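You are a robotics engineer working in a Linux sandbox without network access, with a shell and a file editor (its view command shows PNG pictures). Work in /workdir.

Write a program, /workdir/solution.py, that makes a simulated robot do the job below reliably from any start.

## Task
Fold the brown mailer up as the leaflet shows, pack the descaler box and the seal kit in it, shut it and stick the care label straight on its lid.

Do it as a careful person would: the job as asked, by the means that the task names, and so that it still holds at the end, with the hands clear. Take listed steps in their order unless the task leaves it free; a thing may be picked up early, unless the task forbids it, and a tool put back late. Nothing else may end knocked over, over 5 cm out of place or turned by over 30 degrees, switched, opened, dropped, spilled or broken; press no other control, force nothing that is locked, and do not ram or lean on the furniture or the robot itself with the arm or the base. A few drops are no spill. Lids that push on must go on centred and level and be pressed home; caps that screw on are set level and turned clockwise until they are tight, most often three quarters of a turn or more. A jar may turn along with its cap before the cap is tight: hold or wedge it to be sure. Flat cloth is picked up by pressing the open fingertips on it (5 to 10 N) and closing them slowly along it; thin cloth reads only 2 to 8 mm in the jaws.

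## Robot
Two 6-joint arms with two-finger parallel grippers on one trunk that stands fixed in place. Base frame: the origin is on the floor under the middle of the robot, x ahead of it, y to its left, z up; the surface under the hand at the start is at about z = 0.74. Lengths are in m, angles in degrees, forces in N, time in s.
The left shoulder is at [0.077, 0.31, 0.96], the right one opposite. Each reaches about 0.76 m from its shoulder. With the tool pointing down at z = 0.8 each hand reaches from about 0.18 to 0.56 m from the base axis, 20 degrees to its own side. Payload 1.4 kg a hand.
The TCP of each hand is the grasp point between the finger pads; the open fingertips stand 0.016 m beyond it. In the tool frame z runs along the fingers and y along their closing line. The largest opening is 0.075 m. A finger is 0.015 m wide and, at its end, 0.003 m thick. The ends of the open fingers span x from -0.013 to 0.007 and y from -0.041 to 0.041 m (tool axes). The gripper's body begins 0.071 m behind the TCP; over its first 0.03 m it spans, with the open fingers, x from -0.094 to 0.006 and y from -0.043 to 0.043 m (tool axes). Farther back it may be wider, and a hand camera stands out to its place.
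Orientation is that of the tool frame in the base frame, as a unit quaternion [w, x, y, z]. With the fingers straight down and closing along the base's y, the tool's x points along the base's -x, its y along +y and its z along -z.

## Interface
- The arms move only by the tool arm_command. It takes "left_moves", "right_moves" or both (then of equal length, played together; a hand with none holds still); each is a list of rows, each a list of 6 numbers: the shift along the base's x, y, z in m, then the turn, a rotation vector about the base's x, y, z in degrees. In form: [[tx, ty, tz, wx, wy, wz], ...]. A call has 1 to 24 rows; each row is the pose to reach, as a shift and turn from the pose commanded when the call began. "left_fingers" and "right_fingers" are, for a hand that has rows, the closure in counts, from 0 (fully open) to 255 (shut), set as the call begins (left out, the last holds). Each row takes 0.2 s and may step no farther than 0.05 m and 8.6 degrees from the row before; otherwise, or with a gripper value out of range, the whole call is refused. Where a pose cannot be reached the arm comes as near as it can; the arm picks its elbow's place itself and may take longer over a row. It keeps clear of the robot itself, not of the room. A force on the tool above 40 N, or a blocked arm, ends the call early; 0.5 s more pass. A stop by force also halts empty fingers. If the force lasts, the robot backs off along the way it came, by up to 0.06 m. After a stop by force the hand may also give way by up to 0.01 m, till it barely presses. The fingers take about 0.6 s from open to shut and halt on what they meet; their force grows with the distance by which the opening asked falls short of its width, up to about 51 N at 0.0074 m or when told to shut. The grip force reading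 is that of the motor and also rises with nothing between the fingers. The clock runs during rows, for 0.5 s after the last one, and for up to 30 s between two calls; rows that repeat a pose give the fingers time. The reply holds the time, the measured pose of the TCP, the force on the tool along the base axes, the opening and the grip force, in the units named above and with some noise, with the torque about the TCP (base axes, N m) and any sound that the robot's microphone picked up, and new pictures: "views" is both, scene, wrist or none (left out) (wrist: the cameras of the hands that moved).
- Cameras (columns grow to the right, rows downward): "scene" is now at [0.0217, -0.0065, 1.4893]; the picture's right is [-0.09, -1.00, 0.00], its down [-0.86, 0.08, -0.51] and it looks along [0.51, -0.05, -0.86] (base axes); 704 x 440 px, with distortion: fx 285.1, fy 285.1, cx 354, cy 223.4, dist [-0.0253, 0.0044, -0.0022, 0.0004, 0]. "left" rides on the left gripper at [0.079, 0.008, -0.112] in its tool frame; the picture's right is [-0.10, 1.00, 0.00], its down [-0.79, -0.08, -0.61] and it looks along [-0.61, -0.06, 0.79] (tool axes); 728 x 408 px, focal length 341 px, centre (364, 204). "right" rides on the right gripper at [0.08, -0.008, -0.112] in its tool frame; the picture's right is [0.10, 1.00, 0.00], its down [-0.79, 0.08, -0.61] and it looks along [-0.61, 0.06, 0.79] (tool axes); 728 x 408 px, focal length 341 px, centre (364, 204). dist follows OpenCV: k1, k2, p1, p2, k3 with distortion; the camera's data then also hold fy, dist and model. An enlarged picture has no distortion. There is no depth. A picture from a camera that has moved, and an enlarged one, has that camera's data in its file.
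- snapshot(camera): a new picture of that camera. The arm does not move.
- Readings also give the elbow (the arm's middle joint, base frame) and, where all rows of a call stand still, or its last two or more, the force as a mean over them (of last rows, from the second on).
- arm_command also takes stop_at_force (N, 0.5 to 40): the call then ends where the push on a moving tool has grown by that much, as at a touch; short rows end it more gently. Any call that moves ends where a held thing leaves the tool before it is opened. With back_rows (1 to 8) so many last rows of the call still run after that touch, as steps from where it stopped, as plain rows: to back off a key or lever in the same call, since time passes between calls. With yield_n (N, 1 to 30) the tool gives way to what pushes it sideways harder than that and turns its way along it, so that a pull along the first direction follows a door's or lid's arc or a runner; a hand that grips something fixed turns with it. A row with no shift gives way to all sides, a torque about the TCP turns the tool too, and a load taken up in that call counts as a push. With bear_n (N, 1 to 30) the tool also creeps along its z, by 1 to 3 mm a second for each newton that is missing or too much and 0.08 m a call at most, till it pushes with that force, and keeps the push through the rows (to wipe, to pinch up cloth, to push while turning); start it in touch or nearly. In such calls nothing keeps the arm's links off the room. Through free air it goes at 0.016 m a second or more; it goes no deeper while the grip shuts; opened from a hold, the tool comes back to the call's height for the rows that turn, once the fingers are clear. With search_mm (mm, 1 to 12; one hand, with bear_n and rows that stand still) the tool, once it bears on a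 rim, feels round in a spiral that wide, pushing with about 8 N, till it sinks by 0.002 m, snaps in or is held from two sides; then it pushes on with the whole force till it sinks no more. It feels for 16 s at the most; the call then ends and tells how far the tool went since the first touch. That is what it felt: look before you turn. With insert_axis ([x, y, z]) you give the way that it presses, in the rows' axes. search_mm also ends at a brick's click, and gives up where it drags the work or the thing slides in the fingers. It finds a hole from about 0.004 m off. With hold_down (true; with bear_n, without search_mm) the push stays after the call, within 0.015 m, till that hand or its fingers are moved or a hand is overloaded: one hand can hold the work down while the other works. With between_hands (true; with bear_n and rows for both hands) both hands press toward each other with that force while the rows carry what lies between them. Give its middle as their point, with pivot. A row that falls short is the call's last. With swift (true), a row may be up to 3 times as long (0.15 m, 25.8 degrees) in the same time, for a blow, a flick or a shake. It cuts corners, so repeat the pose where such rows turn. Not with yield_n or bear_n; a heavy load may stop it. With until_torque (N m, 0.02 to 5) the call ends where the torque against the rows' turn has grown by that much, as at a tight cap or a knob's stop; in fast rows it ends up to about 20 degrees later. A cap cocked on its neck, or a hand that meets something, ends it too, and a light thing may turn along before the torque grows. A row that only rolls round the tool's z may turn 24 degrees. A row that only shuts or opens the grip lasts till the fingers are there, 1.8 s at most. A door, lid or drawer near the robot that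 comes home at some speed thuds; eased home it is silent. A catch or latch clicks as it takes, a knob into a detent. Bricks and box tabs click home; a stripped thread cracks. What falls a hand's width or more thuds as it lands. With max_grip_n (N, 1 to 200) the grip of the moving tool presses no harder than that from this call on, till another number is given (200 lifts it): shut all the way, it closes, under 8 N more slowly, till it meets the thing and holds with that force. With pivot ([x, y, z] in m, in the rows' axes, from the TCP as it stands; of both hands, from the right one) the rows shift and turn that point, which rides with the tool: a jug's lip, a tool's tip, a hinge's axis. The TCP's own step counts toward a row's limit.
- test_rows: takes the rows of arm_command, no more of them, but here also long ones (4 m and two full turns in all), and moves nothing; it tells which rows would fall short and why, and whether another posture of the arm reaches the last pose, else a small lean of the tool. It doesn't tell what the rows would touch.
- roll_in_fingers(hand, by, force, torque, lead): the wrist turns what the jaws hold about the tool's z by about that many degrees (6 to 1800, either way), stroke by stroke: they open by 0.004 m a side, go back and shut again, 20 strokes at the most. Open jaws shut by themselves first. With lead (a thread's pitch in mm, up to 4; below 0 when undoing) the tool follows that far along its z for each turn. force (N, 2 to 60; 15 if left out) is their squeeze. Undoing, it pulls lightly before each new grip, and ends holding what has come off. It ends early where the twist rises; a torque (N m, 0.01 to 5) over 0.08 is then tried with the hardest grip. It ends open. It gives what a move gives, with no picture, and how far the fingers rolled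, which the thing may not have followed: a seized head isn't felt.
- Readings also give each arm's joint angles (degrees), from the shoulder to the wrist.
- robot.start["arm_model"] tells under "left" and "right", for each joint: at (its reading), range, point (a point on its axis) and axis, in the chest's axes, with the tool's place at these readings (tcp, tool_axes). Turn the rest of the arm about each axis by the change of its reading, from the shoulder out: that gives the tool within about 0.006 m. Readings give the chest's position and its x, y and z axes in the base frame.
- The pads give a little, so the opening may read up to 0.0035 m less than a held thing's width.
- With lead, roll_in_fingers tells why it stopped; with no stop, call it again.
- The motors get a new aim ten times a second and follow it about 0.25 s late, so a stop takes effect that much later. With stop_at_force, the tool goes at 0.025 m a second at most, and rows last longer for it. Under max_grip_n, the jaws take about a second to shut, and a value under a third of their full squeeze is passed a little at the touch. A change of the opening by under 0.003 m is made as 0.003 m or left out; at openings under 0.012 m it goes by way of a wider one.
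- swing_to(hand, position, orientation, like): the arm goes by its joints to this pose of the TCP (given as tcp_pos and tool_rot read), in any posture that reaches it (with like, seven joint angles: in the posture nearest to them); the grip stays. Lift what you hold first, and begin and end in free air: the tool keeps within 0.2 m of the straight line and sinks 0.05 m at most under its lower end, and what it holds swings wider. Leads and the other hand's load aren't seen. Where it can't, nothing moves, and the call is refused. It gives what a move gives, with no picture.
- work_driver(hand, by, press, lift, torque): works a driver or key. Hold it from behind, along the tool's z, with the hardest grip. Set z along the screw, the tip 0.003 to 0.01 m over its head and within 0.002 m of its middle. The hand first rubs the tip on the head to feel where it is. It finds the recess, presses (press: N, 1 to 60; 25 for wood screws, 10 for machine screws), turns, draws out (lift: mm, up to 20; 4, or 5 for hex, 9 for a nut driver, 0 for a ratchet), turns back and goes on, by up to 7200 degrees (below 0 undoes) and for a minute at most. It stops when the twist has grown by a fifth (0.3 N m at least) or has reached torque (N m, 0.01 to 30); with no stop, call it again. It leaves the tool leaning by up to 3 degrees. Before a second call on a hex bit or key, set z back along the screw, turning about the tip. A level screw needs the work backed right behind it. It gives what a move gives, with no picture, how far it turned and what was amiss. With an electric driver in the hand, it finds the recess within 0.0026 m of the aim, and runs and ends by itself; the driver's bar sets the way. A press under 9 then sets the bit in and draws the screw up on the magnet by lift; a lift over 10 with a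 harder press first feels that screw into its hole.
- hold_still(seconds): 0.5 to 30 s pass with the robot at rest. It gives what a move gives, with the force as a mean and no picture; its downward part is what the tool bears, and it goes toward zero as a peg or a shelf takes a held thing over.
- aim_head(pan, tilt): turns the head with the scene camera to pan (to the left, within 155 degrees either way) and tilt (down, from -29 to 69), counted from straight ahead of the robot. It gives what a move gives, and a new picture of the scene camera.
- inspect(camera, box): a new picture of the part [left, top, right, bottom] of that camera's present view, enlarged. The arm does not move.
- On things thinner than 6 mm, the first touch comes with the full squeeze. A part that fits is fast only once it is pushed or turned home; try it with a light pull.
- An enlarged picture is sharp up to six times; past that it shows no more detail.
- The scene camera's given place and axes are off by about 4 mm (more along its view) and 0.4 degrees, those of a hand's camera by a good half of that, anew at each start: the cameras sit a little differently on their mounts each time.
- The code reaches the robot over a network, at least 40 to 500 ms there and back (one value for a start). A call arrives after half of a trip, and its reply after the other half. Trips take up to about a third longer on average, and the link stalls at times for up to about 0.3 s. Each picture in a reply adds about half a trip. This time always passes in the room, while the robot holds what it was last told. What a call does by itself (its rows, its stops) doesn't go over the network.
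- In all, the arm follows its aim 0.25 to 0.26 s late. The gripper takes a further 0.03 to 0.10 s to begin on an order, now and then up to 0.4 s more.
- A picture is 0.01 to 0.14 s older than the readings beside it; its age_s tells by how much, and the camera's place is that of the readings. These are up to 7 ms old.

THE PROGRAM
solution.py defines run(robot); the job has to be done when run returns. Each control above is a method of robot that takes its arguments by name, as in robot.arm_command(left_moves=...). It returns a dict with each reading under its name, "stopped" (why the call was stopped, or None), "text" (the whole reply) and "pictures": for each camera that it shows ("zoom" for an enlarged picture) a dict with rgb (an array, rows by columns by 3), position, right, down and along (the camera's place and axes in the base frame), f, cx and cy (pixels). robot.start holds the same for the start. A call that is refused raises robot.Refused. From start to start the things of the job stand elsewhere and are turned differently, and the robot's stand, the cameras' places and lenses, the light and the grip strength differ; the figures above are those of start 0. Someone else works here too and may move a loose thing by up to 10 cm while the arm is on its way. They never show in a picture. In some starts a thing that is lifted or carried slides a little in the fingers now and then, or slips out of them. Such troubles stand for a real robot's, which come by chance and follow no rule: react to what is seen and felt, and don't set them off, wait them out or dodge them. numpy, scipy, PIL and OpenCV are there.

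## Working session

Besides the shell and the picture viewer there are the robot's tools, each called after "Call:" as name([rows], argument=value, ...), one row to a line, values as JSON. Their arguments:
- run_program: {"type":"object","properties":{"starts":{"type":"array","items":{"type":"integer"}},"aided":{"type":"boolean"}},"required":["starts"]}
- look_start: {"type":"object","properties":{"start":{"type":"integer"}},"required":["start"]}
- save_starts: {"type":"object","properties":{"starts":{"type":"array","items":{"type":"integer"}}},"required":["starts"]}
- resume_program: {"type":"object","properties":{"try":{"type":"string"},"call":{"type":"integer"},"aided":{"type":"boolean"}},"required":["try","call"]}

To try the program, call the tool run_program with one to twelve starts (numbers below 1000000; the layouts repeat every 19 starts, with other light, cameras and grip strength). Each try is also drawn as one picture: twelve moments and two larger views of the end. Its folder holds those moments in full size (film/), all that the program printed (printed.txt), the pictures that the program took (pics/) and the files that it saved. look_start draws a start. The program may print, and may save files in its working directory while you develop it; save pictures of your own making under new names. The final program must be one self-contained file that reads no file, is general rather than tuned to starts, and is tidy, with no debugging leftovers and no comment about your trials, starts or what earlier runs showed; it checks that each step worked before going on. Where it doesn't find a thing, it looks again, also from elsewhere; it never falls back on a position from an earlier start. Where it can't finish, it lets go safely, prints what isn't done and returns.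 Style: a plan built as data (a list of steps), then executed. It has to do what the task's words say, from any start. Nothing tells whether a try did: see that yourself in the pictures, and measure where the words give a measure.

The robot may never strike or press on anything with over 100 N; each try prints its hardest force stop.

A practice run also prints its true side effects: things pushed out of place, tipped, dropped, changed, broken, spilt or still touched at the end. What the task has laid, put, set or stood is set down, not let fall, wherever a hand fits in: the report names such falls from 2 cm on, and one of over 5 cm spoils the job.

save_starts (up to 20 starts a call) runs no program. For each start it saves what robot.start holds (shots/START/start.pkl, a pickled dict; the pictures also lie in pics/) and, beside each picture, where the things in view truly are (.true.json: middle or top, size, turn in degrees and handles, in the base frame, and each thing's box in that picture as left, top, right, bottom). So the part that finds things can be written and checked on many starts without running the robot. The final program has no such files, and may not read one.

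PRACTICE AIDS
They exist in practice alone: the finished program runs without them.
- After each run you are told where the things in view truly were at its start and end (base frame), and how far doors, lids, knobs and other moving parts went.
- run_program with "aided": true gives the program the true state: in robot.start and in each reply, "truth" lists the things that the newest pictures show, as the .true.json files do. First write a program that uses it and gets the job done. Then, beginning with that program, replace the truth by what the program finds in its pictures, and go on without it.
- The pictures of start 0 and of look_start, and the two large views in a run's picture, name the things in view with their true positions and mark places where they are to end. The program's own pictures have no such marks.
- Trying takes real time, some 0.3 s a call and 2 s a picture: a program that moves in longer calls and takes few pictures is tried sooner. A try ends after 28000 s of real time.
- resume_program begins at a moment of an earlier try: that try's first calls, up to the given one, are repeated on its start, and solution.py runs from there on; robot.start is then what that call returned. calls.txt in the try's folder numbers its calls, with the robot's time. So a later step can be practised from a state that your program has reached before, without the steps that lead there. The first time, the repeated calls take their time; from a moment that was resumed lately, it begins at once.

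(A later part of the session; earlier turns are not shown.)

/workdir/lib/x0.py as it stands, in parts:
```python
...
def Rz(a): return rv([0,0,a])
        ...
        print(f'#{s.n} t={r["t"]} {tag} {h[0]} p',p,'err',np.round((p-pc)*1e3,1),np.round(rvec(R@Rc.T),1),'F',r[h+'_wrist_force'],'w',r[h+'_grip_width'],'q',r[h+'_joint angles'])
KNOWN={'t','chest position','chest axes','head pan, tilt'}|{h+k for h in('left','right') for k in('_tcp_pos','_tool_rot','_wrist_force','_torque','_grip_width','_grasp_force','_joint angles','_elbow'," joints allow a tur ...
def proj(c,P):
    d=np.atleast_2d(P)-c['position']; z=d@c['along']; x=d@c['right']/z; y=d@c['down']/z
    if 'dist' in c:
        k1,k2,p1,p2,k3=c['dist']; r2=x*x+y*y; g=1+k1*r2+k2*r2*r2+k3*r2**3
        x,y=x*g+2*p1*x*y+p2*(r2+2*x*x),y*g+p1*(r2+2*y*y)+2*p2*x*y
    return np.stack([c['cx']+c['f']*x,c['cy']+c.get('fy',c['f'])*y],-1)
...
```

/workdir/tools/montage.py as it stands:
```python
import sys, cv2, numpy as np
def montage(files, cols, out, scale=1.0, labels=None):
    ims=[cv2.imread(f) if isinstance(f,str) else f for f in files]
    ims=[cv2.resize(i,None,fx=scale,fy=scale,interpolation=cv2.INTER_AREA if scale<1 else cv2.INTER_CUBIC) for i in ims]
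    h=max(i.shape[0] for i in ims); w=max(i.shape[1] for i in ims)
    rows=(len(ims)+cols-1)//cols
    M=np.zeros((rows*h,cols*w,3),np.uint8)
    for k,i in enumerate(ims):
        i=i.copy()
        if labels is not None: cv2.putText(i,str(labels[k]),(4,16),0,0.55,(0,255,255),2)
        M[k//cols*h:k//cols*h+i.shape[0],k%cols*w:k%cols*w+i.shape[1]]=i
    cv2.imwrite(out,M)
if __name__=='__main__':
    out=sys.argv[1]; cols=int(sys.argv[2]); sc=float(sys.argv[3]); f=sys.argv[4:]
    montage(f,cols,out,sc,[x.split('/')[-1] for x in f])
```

Call:
run_program(starts=[14], aided=true)

```text
start 14: the program ran to its end; ended at 45 s after 26 calls; force stops 0; side effects: none; picture: runs/003_start14/film.png
truly, at the start (base frame, m): brown mailer middle [0.319, -0.082, 0.741], turned -91.0 degrees; descaler box middle [0.352, 0.183, 0.757], turned -109.0 degrees; brown mailer inside top [0.323, -0.082, 0.742], turned -91.0 degrees; seal kit middle [0.433, 0.159, 0.757], turned -104.0 degrees; care label middle [0.389, -0.513, 0.815], turned -55.0 degrees; brown mailer right inner wall middle [0.316, -0.253, 0.741], turned to -0.0 degrees (shut 90.0, open 0.0); brown mailer right wall top middle [0.316, -0.223, 0.741], turned to -0.0 degrees (shut 90.0, open 0.0); brown mailer right outer wall middle [0.317, -0.192, 0.741], turned to -0.0 degrees (shut 90.0, open 0.0); brown mailer right front ear middle [0.244, -0.178, 0.741], turned to -0.0 degrees (shut 90.0, open 0.0); brown mailer right back ear middle [0.39, -0.181, 0.741], turned to 0.0 degrees (shut 90.0, open 0.0); trim ring middle [0.481, 0.39, 0.758], turned -90.0 degrees; trim ring middle [0.481, 0.32, 0.758], turned -90.0 degrees; brown mailer right lid wing middle [0.467, -0.178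, 0.741], turned to 0.0 degrees (shut 90.0, open 0.0); brown mailer front wall middle [0.245, -0.08, 0.741], turned to 0.0 degrees (shut 90.0, open 0.0); brown mailer back wall middle [0.394, -0.083, 0.741], turned to -0.0 degrees (shut 90.0, open 0.0); panel dial middle [0.529, 0.39, 0.756], turned -90.0 degrees
truly, at the end (base frame, m): brown mailer middle [0.319, -0.082, 0.741], turned -91.0 degrees; descaler box middle [0.352, 0.183, 0.757], turned -109.0 degrees; brown mailer inside top [0.323, -0.082, 0.742], turned -91.0 degrees; seal kit middle [0.433, 0.159, 0.757], turned -104.0 degrees; care label middle [0.389, -0.513, 0.815], turned -55.0 degrees; brown mailer back wall middle [0.394, -0.083, 0.741], turned to -0.0 degrees (shut 90.0, open 0.0); brown mailer left back ear middle [0.394, 0.015, 0.741], turned to 0.0 degrees (shut 90.0, open 0.0); brown mailer lid middle [0.468, -0.085, 0.741], turned to -0.0 degrees (shut 90.0, open 0.0); brown mailer left outer wall middle [0.321, 0.028, 0.741], turned to -0.0 degrees (shut 90.0, open 0.0); brown mailer left lid wing middle [0.47, 0.009, 0.741], turned to 0.0 degrees (shut 90.0, open 0.0); brown mailer left wall top middle [0.322, 0.06, 0.741], turned to -0.0 degrees (shut 90.0, open 0.0); brown mailer right back ear middle [0.39, -0.181, 0.741], turned to 0.0 degrees (shut 90.0, open 0.0); trim ring middle [0.481, 0.32, 0.758], turned -90.0 degrees; brown mailer front wall middle [0.245, -0.08, 0.741], turned to 0.0 degrees (shut 90.0, open 0.0); trim ring middle [0.481, 0.39, 0.758], turned -90.0 degrees; brown mailer left inner wall middle [0.323, 0.09, 0.741], turned to -0.0 degrees (shut 90.0, open 0.0)
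truly, parts that move: brown mailer right inner wall turns from 90 (shut) to 0 (open) degrees: -0 at the start, -0 to -0 on the way, -0 at the end; brown mailer right wall top turns from 90 (shut) to 0 (open) degrees: -0 at the start, -0 to -0 on the way, -0 at the end; brown mailer right outer wall turns from 90 (shut) to 0 (open) degrees: -0 at the start, -0 to -0 on the way, -0 at the end; brown mailer right front ear turns from 90 (shut) to 0 (open) degrees: -0 at the start, -0 to -0 on the way, -0 at the end; brown mailer right back ear turns from 90 (shut) to 0 (open) degrees: 0 at the start, 0 to 0 on the way, 0 at the end; brown mailer right lid wing turns from 90 (shut) to 0 (open) degrees: 0 at the start, 0 to 0 on the way, 0 at the end; brown mailer front wall turns from 90 (shut) to 0 (open) degrees: 0 at the start, 0 to 0 on the way, 0 at the end; brown mailer back wall turns from 90 (shut) to 0 (open) degrees: -0 at the start, -0 to -0 on the way, -0 at the end
], 'yaw': -55.0, 'tilt': 0, 'foot_top_z': [0.74, 0.815]}
{'name': 'care set board', 'centre': [0.392, 0.171, 0.744], 'size': [0.11, 0.17, 0.008], 'yaw': -107.0, 'tilt': 0, 'foot_top_z': [0.74, 0.748]}
{'name': 'panel dial rack', 'centre': [0.521, 0.355, 0.749], 'size': [0.116, 0.124, 0.018], 'yaw': -90.0, 'tilt': 0, 'foot_top_z': [0.74, 0.758]}
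3.453279495239258
#9 t=7.9  r p [ 0.3505 -0.0194  0.9518] err [0.5 0.6 1.8] [ 0.9  0.1 -0.1] F [-2.2, -1.5, -0.9] w 0.075 q [39.7, 38.2, 0.0, 59.9, 81.3, 89.3, 39.8]
#9 t=7.9  l p [0.3292 0.17   0.92  ] err [-0.8  0.   0. ] [ 0.1 -0.2  0.4] F [-2.4, -0.9, 0.2] w 0.075 q [1.7, 3.5, 0.0, 125.7, 47.2, 30.2, -86.0]
  !! 10 None ['left_mean force: [-1.03, -0.13, -0.13]', 'right_mean force: [-1.16, -1.0, -0.49]']
#11 t=14.1  r p [ 0.3494 -0.0216  0.9473] err [-0.6 -1.6 -2.7] [-0.5  0.6 -0.2] F [-2.2, -1.8, -1.6] w 0.0 q [48.0, 38.8, 0.0, 60.1, 81.9, 89.9, -41.8]
  !! 12 None ['left_mean force: [-0.91, -0.25, -0.08]', 'right_mean force: [1.36, 1.02, 0.24]']
  !! 14 None ['left_mean force: [-1.03, -0.36, -0.31]', 'right_mean force: [1.76, 1.46, 0.62]']
#14 t=24.8  r p [ 0.3802 -0.0381  0.9995] err [ 0.2  1.9 -0.5] [-0.3  0.3  0.6] F [1.2, 1.1, 1.0] w 0.075 q [38.7, -7.7, 0.0, 125.7, 2.5, 88.5, -0.9]
  !! 16 None ['left_mean force: [-0.85, -0.38, -0.59]', 'right_mean force: [0.54, 0.46, -0.36]']
#16 t=27.0  r p [ 0.3795 -0.0392  0.9981] err [-0.5  0.8 -1.9] [-0.4  0.5  0.1] F [-0.2, -0.1, 0.0] w 0.0 q [38.8, -7.9, 0.0, 126.2, 2.2, 88.9, -0.6]
  !! 18 None ['left_mean force: [-0.78, -0.16, -0.45]', 'right_mean force: [0.83, 0.65, 0.48]']
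#18 t=31.6  r p [ 0.3795 -0.0396  0.9982] err [-0.5  0.4 -1.8] [-0.3  0.2  0.2] F [0.4, 0.0, 0.4] w 0.075 q [29.4, -9.0, 0.0, 136.3, -6.6, 80.7, 84.4]
  !! 20 None ['left_mean force: [-0.9, -0.16, -0.54]', 'right_mean force: [0.25, 0.44, 0.21]']
#20 t=33.8  r p [ 0.3798 -0.0394  0.9994] err [-0.2  0.6 -0.6] [0.  0.2 0.3] F [1.1, -0.3, 0.5] w 0.0 q [29.4, -9.1, 0.0, 136.3, -6.6, 80.6, 84.6]
  !! 23 None ['left_mean force: [-0.56, -0.34, -0.3]', 'right_mean force: [1.18, 1.38, 0.67]']
#23 t=42.0  r p [ 0.3812 -0.0405  0.9991] err [ 1.2 -0.5 -0.9] [-0.2  0.2 -0.1] F [0.5, 1.5, 0.3] w 0.075 q [47.8, -9.5, 0.0, 136.6, -6.6, 96.8, -86.0]
  !! 25 None ['left_mean force: [-0.75, -0.1, -0.48]', 'right_mean force: [0.23, -0.15, -0.4]']
#25 t=44.4  r p [ 0.3803 -0.0406  0.9977] err [ 0.3 -0.6 -2.3] [-0.3  0.2 -0.2] F [0.5, 0.3, 0.5] w 0.0 q [47.9, -9.5, 0.0, 136.9, -6.8, 97.0, -86.0]
19.245149612426758
```

```bash
cd /workdir; R=runs/003_start14; ls $R $R/pics | tr '\n' ' '; head -30 $R/printed.txt | cut -c1-300; grep -i feeder $R/printed.txt;  python3 tools/montage.py scratch/a.png 2 1.2 $R/pics/00[3-8]_zoom.png;  python3 tools/montage.py scratch/b.png 2 1.2 $R/pics/01[0-9]_zoom.png $R/pics/02*_zoom.png
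```

```text
runs/003_start14: calls.txt film film.png log.pkl pics printed.txt solution.py  runs/003_start14/pics: 000_left.json 000_left.png 000_right.json 000_right.png 000_scene.json 000_scene.png 002_scene.json 002_scene.png 003_zoom.json 003_zoom.png 004_zoom.json 004_zoom.png 005_zoom.json 005_zoom.png 006_zoom.json 006_zoom.png 007_zoom.json 007_zoom.png 008_zoom.json 008_zoom.png 009_left.json 009_left.png 009_right.json 009_right.png 009_scene.json 009_scene.png 010_right.json 010_right.png 010_scene.json 010_scene.png 011_right.json 011_right.png 011_scene.json 011_scene.png 012_right.json 012_right.png 012_scene.json 012_scene.png 016_zoom.json 016_zoom.png 018_zoom.json 018_zoom.png 021_zoom.json 021_zoom.png 023_zoom.json 023_zoom.png 027_zoom.json 027_zoom.png 029_zoom.json 029_zoom.png /workdir/runs/003_start14 ['.link', 'solution.py', 'printed.txt', 'pics']
{'name': 'brown mailer', 'centre': [0.319, -0.082, 0.741], 'size': [0.161, 0.092, 0.002], 'yaw': -91.0, 'tilt': 0, 'foot_top_z': [0.74, 0.742]}
{'name': 'descaler box', 'centre': [0.352, 0.183, 0.757], 'size': [0.078, 0.048, 0.018], 'yaw': -109.0, 'tilt': 0, 'foot_top_z': [0.748, 0.766]}
{'name': 'brown mailer inside', 'top': [0.323, -0.082, 0.742], 'size': [0.122, 0.066], 'yaw': -91.0}
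{'name': 'seal kit', 'centre': [0.433, 0.159, 0.757], 'size': [0.078, 0.048, 0.018], 'yaw': -104.0, 'tilt': 0, 'foot_top_z': [0.748, 0.766]}
{'name': 'care label', 'centre': [0.389, -0.513, 0.815], 'size': [0.08, 0.046, 0.0], 'yaw': -55.0, 'tilt': 0, 'foot_top_z': [0.815, 0.816]}
{'name': 'brown mailer right inner wall', 'centre': [0.316, -0.253, 0.741], 'handles': [[0.315, -0.274, 0.741]], 'moves': 'turns', 'axis': [-1.0, 0.02, 0.0], 'pivot': [0.316, -0.225, 0.741], 'now': -0.0, 'shut_open': [90.0, 0.0]}
{'name': 'brown mailer right wall top', 'centre': [0.316, -0.223, 0.741], 'moves': 'turns', 'axis': [-1.0, 0.02, 0.0], 'pivot': [0.316, -0.22, 0.741], 'now': -0.0, 'shut_open': [90.0, 0.0]}
{'name': 'brown mailer right outer wall', 'centre': [0.317, -0.192, 0.741], 'moves': 'turns', 'axis': [-1.0, 0.02, 0.0], 'pivot': [0.318, -0.162, 0.741], 'now': -0.0, 'shut_open': [90.0, 0.0]}
{'name': 'brown mailer right front ear', 'centre': [0.244, -0.178, 0.741], 'handles': [[0.248, -0.193, 0.741]], 'moves': 'turns', 'axis': [-1.0, 0.02, 0.0], 'pivot': [0.242, -0.158, 0.741], 'now': -0.0, 'shut_open': [90.0, 0.0]}
{'name': 'brown mailer right back ear', 'centre': [0.39, -0.181, 0.741], 'handles': [[0.386, -0.195, 0.741]], 'moves': 'turns', 'axis': [-1.0, 0.02, 0.0], 'pivot': [0.393, -0.161, 0.741], 'now': 0.0, 'shut_open': [90.0, 0.0]}
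{'name': 'trim ring', 'centre': [0.481, 0.39, 0.758], 'size': [0.04, 0.04, 0.006], 'yaw': -90.0, 'tilt': 0, 'foot_top_z': [0.755, 0.761]}
{'name': 'brown mailer right lid wing', 'centre': [0.467, -0.178, 0.741], 'handles': [[0.475, -0.199, 0.741]], 'moves': 'turns', 'axis': [-1.0, 0.02, 0.0], 'pivot': [0.466, -0.157, 0.741], 'now': 0.0, 'shut_open': [90.0, 0.0]}
{'name': 'brown mailer front wall', 'centre': [0.245, -0.08, 0.741], 'moves': 'turns', 'axis': [0.02, 1.0, 0.0], 'pivot': [0.273, -0.081, 0.741], 'now': 0.0, 'shut_open': [90.0, 0.0]}
{'name': 'brown mailer back wall', 'centre': [0.394, -0.083, 0.741], 'moves': 'turns', 'axis': [-0.02, -1.0, 0.0], 'pivot': [0.365, -0.082, 0.741], 'now': -0.0, 'shut_open': [90.0, 0.0]}
{'name': 'panel dial', 'centre': [0.529, 0.32, 0.756], 'size': [0.028, 0.028, 0.017], 'yaw': -90.0, 'tilt': 0, 'foot_top_z': [0.748, 0.765]}
{'name': 'label feeder', 'centre': [0.438, -0.478, 0.777], 'size': [0.12, 0.118, 0.075], 'yaw': -55.0, 'tilt': 0, 'foot_top_z': [0.74, 0.815]}
{'name': 'care set board', 'centre': [0.392, 0.171, 0.744], 'size': [0.11, 0.17, 0.008], 'yaw': -107.0, 'tilt': 0, 'foot_top_z': [0.74, 0.748]}
{'name': 'panel dial rack', 'centre': [0.521, 0.355, 0.749], 'size': [0.116, 0.124, 0.018], 'yaw': -90.0, 'tilt': 0, 'foot_top_z': [0.74, 0.758]}
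3.453279495239258
#9 t=7.9  r p [ 0.3505 -0.0194  0.9518] err [0.5 0.6 1.8] [ 0.9  0.1 -0.1] F [-2.2, -1.5, -0.9] w 0.075 q [39.7, 38.2, 0.0, 59.9, 81.3, 89.3, 39.8]
#9 t=7.9  l p [0.3292 0.17   0.92  ] err [-0.8  0.   0. ] [ 0.1 -0.2  0.4] F [-2.4, -0.9, 0.2] w 0.075 q [1.7, 3.5, 0.0, 125.7, 47.2, 30.2, -86.0]
  !! 10 None ['left_mean force: [-1.03, -0.13, -0.13]', 'right_mean force: [-1.16, -1.0, -0.49]']
#11 t=14.1  r p [ 0.3494 -0.0216  0.9473] err [-0.6 -1.6 -2.7] [-0.5  0.6 -0.2] F [-2.2, -1.8, -1.6] w 0.0 q [48.0, 38.8, 0.0, 60.1, 81.9, 89.9, -41.8]
  !! 12 None ['left_mean force: [-0.91, -0.25, -0.08]', 'right_mean force: [1.36, 1.02, 0.24]']
  !! 14 None ['left_mean force: [-1.03, -0.36, -0.31]', 'right_mean force: [1.76, 1.46, 0.62]']
#14 t=24.8  r p [ 0.3802 -0.0381  0.9995] err [ 0.2  1.9 -0.5] [-0.3  0.3  0.6] F [1.2, 1.1, 1.0] w 0.075 q [38.7, -7.7, 0.0, 125.7, 2.5, 88.5, -0.9]
  !! 16 None ['left_mean force: [-0.85, -0.38, -0.59]', 'right_mean force: [0.54, 0.46, -0.36]']
#16 t=27.0  r p [ 0.3795 -0.0392  0.9981] err [-0.5  0.8 -1.9] [-0.4  0.5  0.1] F [-0.2, -0.1, 0.0] w 0.0 q [38.8, -7.9, 0.0, 126.2, 2.2, 88.9, -0.6]
  !! 18 None ['left_mean force: [-0.78, -0.16, -0.45]', 'right_mean force: [0.83, 0.65, 0.48]']
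{'name': 'label feeder', 'centre': [0.438, -0.478, 0.777], 'size': [0.12, 0.118, 0.075], 'yaw': -55.0, 'tilt': 0, 'foot_top_z': [0.74, 0.815]}
```

View /workdir/scratch/b.png

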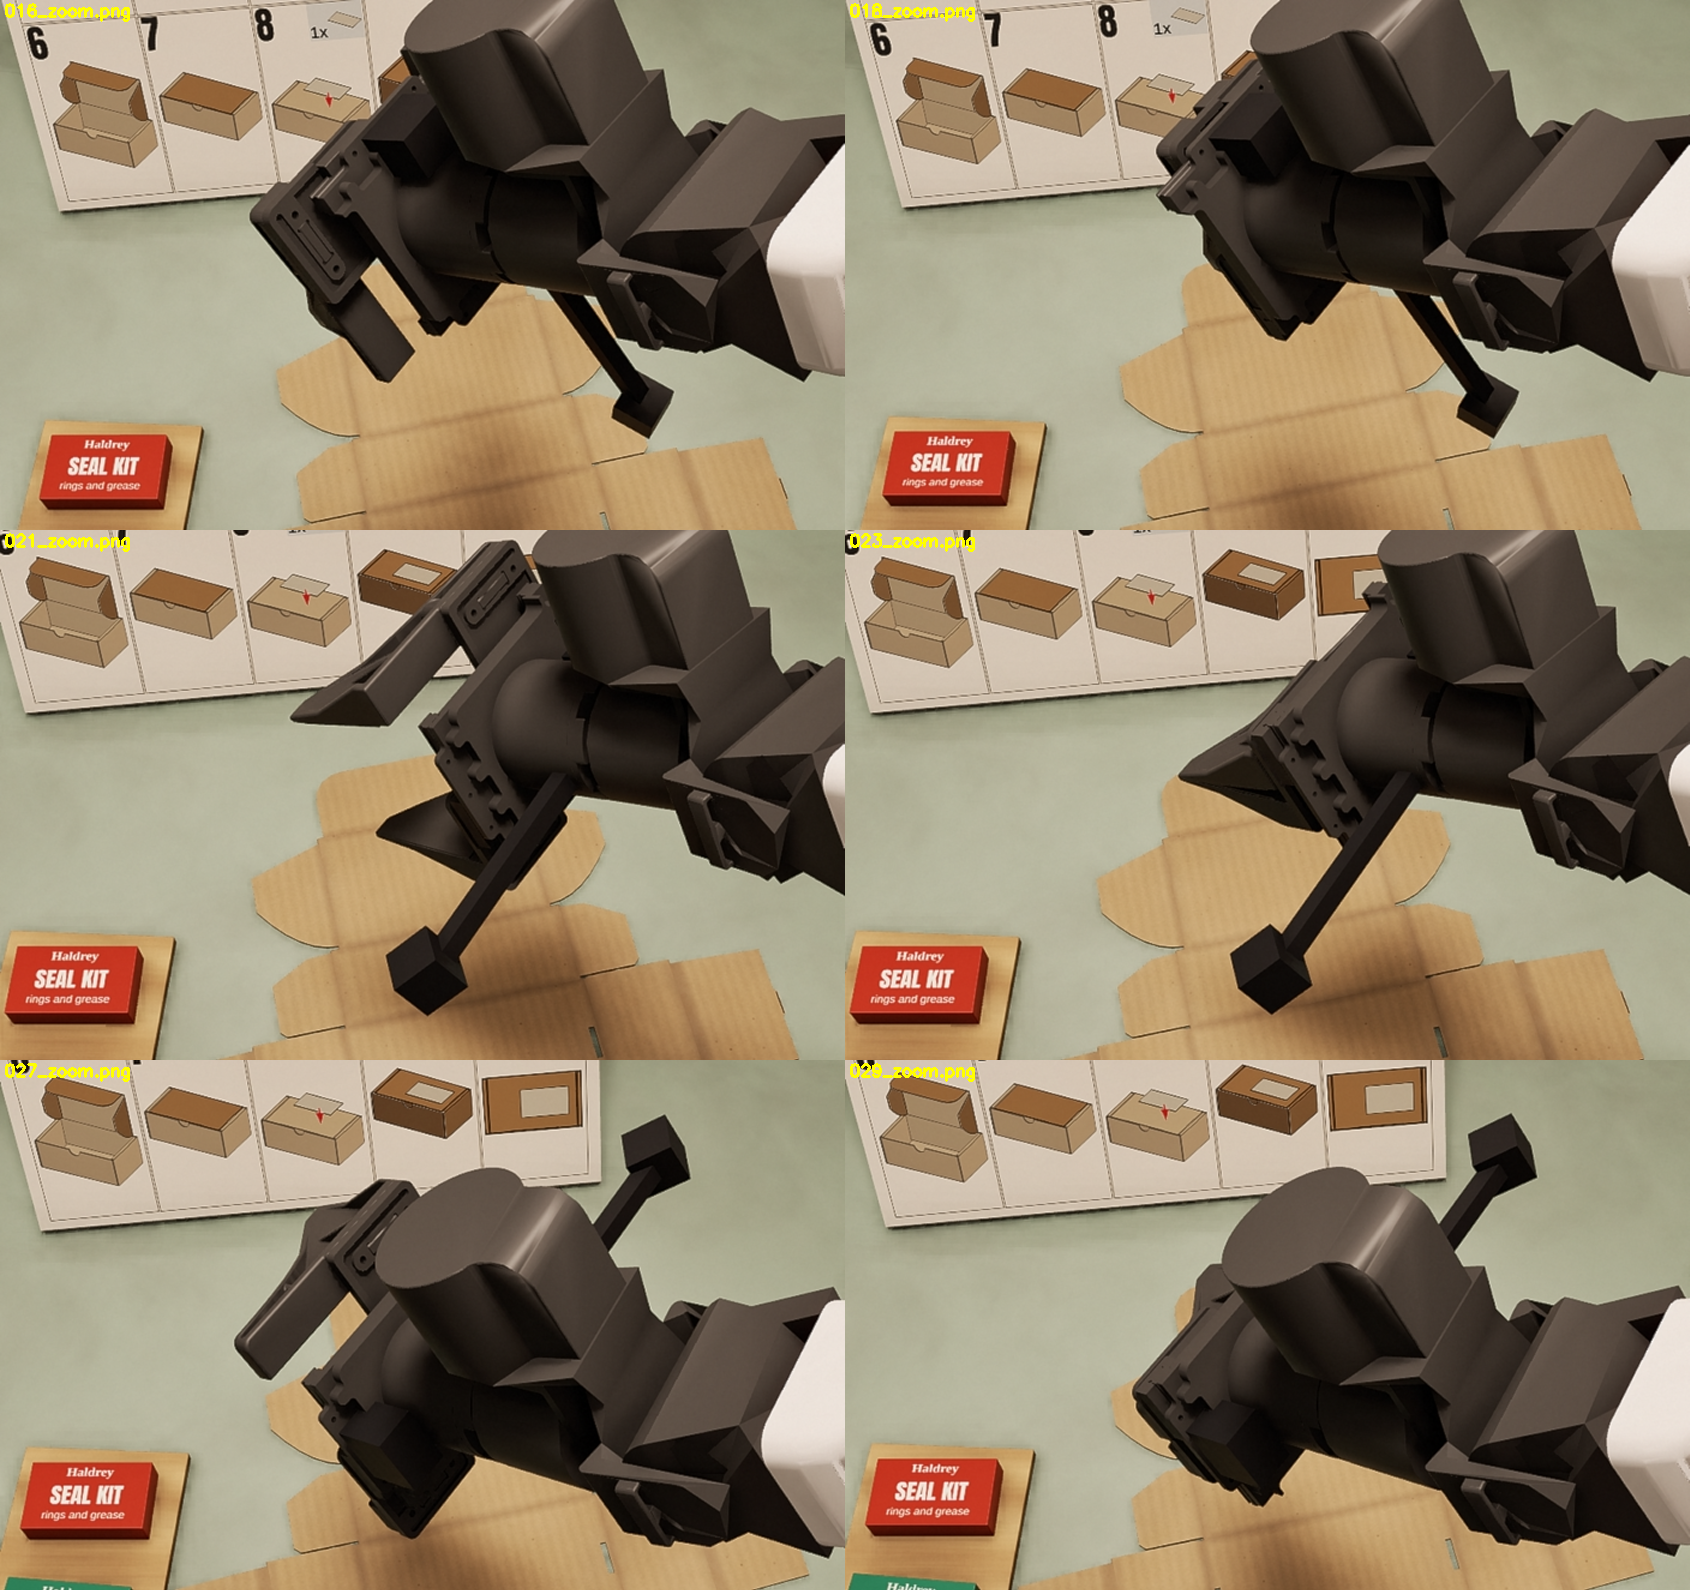

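```bash
cd /workdir; R=runs/003_start14; python3 tools/montage.py scratch/b.png 2 1.2 $R/pics/009_left.png $R/pics/009_scene.png $R/pics/010_right.png $R/pics/009_right.png
```

```text
(no output)
```

View /workdir/scratch/b.png

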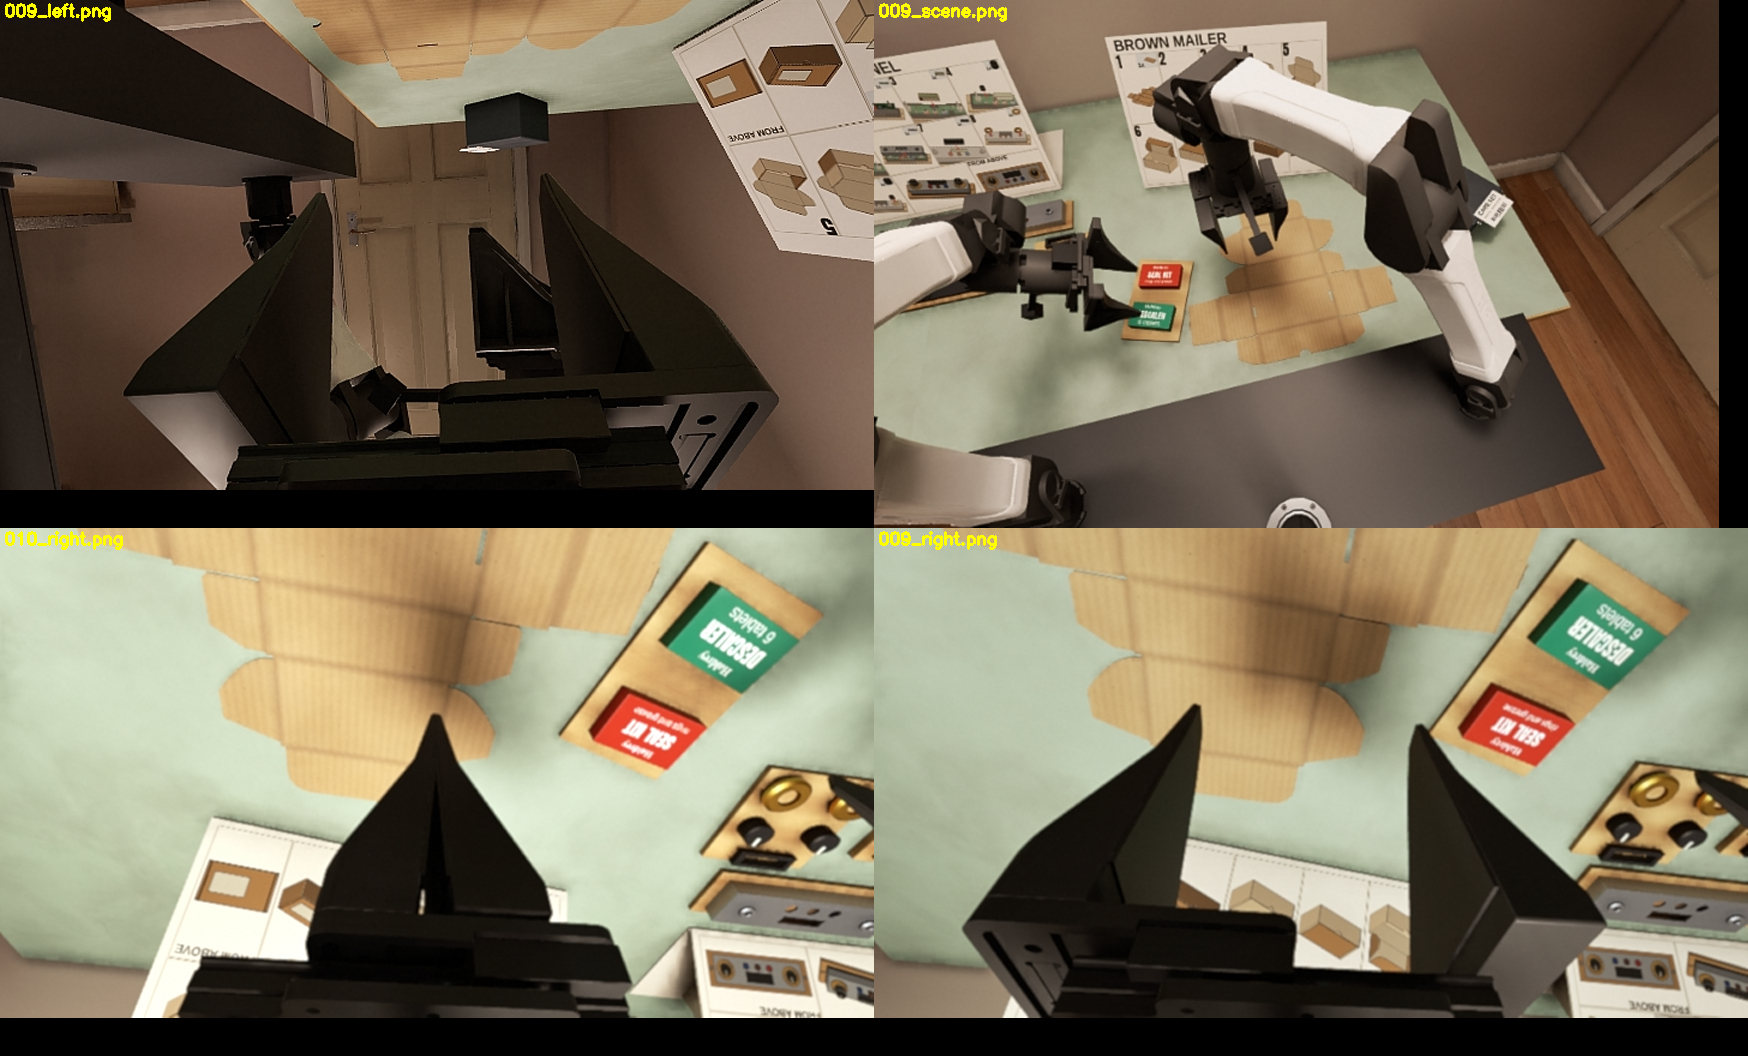

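View /workdir/scratch/a.png

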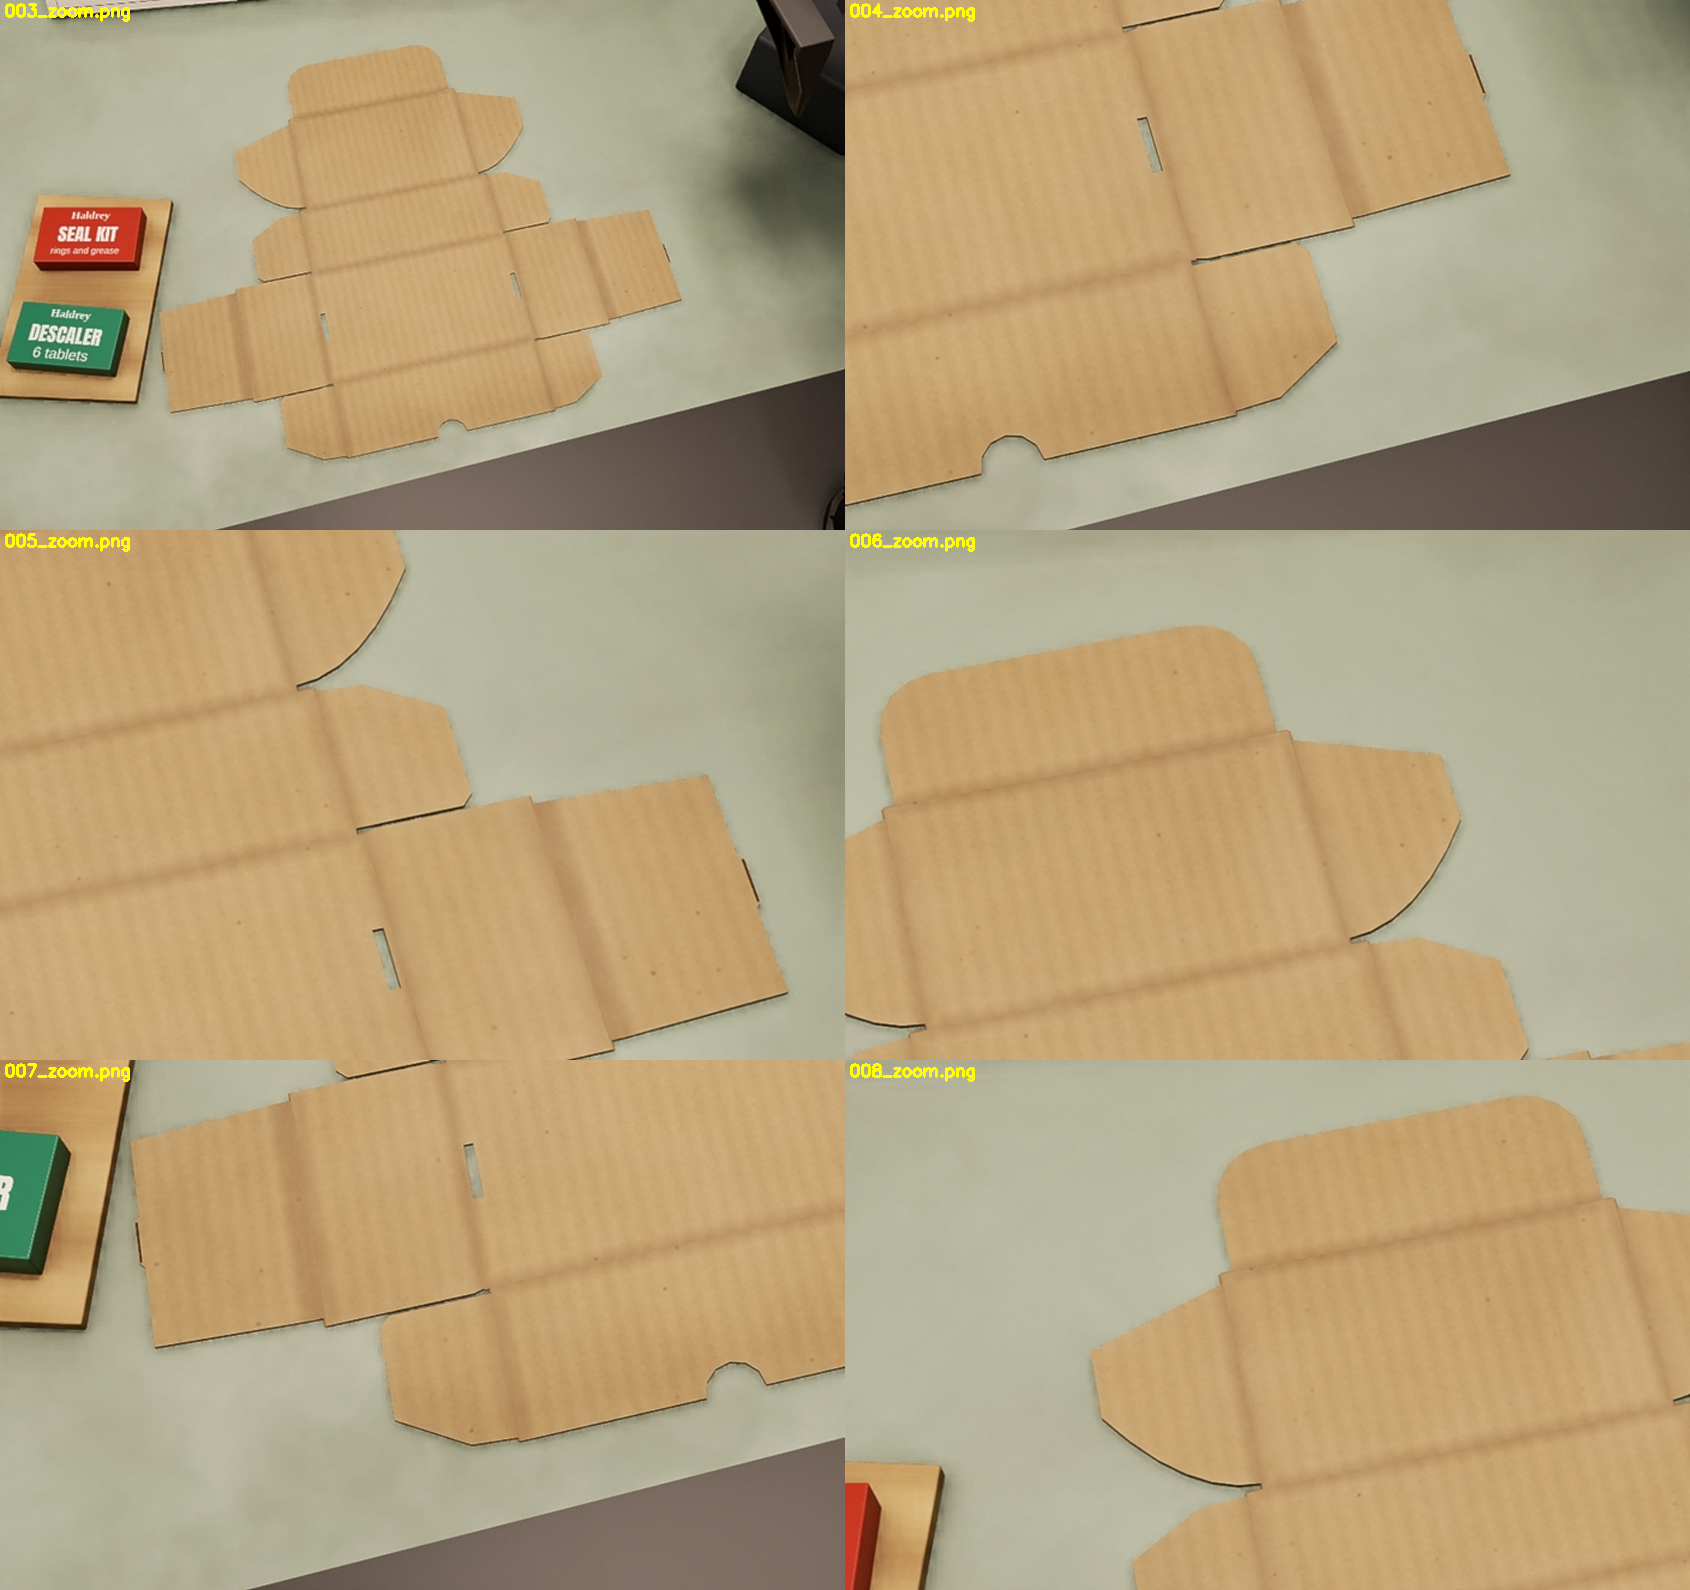

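```bash
cd /workdir; cat > tools/util.py <<'E'
import sys,json,pickle,cv2,numpy as np
sys.path.insert(0,'/workdir/lib'); sys.path.insert(0,'/workdir/tools')
from x0 import *
from montage import montage
def loadpic(path):
    path=path.replace('.png','')
    c=json.load(open(path+'.json'))
    for k in('position','right','down','along','dist'):
        if k in c:c[k]=np.array(c[k],float)
    c['rgb']=cv2.imread(path+'.png')[:,:,::-1].copy(); return c
def rectify(c,o,ex,ey,x0,x1,y0,y1,res):
    xs=np.arange(x0,x1,res); ys=np.arange(y1,y0,-res); X_,Y_=np.meshgrid(xs,ys)
    P=o+X_[...,None]*ex+Y_[...,None]*ey
    u=proj(c,P.reshape(-1,3)).reshape(*X_.shape,2).astype(np.float32)-0.5
    return cv2.remap(c['rgb'],u[...,0],u[...,1],cv2.INTER_CUBIC)
def grid(im,x0,x1,y0,y1,res,step=0.01):
    im=im.copy(); ov=im.copy()
    for x in np.arange(np.ceil(x0/step)*step,x1,step):
        i=int(round((x-x0)/res)); cv2.line(ov,(i,0),(i,im.shape[0]),(0,0,255),1); cv2.putText(im,str(int(round(x*1e3))),(i+1,10),0,0.33,(0,0,0),1);cv2.putText(ov,str(int(round(x*1e3))),(i+1,10),0,0.33,(0,0,0),1)
    for y in np.arange(np.ceil(y0/step)*step,y1,step):
        i=int(round((y1-y)/res)); cv2.line(ov,(0,i),(im.shape[1],i),(0,0,255),1); cv2.putText(im,str(int(round(y*1e3))),(1,i-1),0,0.33,(0,0,0),1);cv2.putText(ov,str(int(round(y*1e3))),(1,i-1),0,0.33,(0,0,0),1)
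    return cv2.addWeighted(im,0.75,ov,0.25,0)
E
python3 - <<'E'
import sys; sys.path.insert(0,'tools')
from util import *
from scipy.optimize import least_squares
R='runs/003_start14/pics/'
c=loadpic(R+'003_zoom')
def back(c,uv,z):
    d=c['along']+(uv[0]-c['cx'])/c['f']*c['right']+(uv[1]-c['cy'])/c['f']*c['down']
    return c['position']+d*(z-c['position'][2])/d[2]
# slots
a=back(c,(325/1.2,326/1.2),.7415); b=back(c,(516/1.2,285/1.2),.7415)
o=(a+b)/2; ex=(b-a)/np.linalg.norm(b-a); print(o,ex,np.linalg.norm(b-a),np.degrees(np.arctan2(ex[1],ex[0])))
ex=Rz(-91.1)[:,0]
ey=np.cross([0,0,1],ex)
box=(-.03,.215,-.115,.255); res=0.00025
acc=0;w=0
for n in ['004','005','006']:
    im=rectify(loadpic(R+n+'_zoom'),o,ex,ey,*box,res).astype(float); m=cv2.erode((im.sum(2)>0).astype(np.uint8),np.ones((9,9)))[...,None]; acc=acc+im*m; w=w+m
im=(acc/np.maximum(w,1)).astype(np.uint8)
cv2.imwrite('scratch/a.png',grid(im,*box,res)[:,:,::-1])
E
```

```text
[ 0.3256 -0.0829  0.7415] [-0.0206 -0.9998  0.    ] 0.15306175170811923 -91.17777891739739
```

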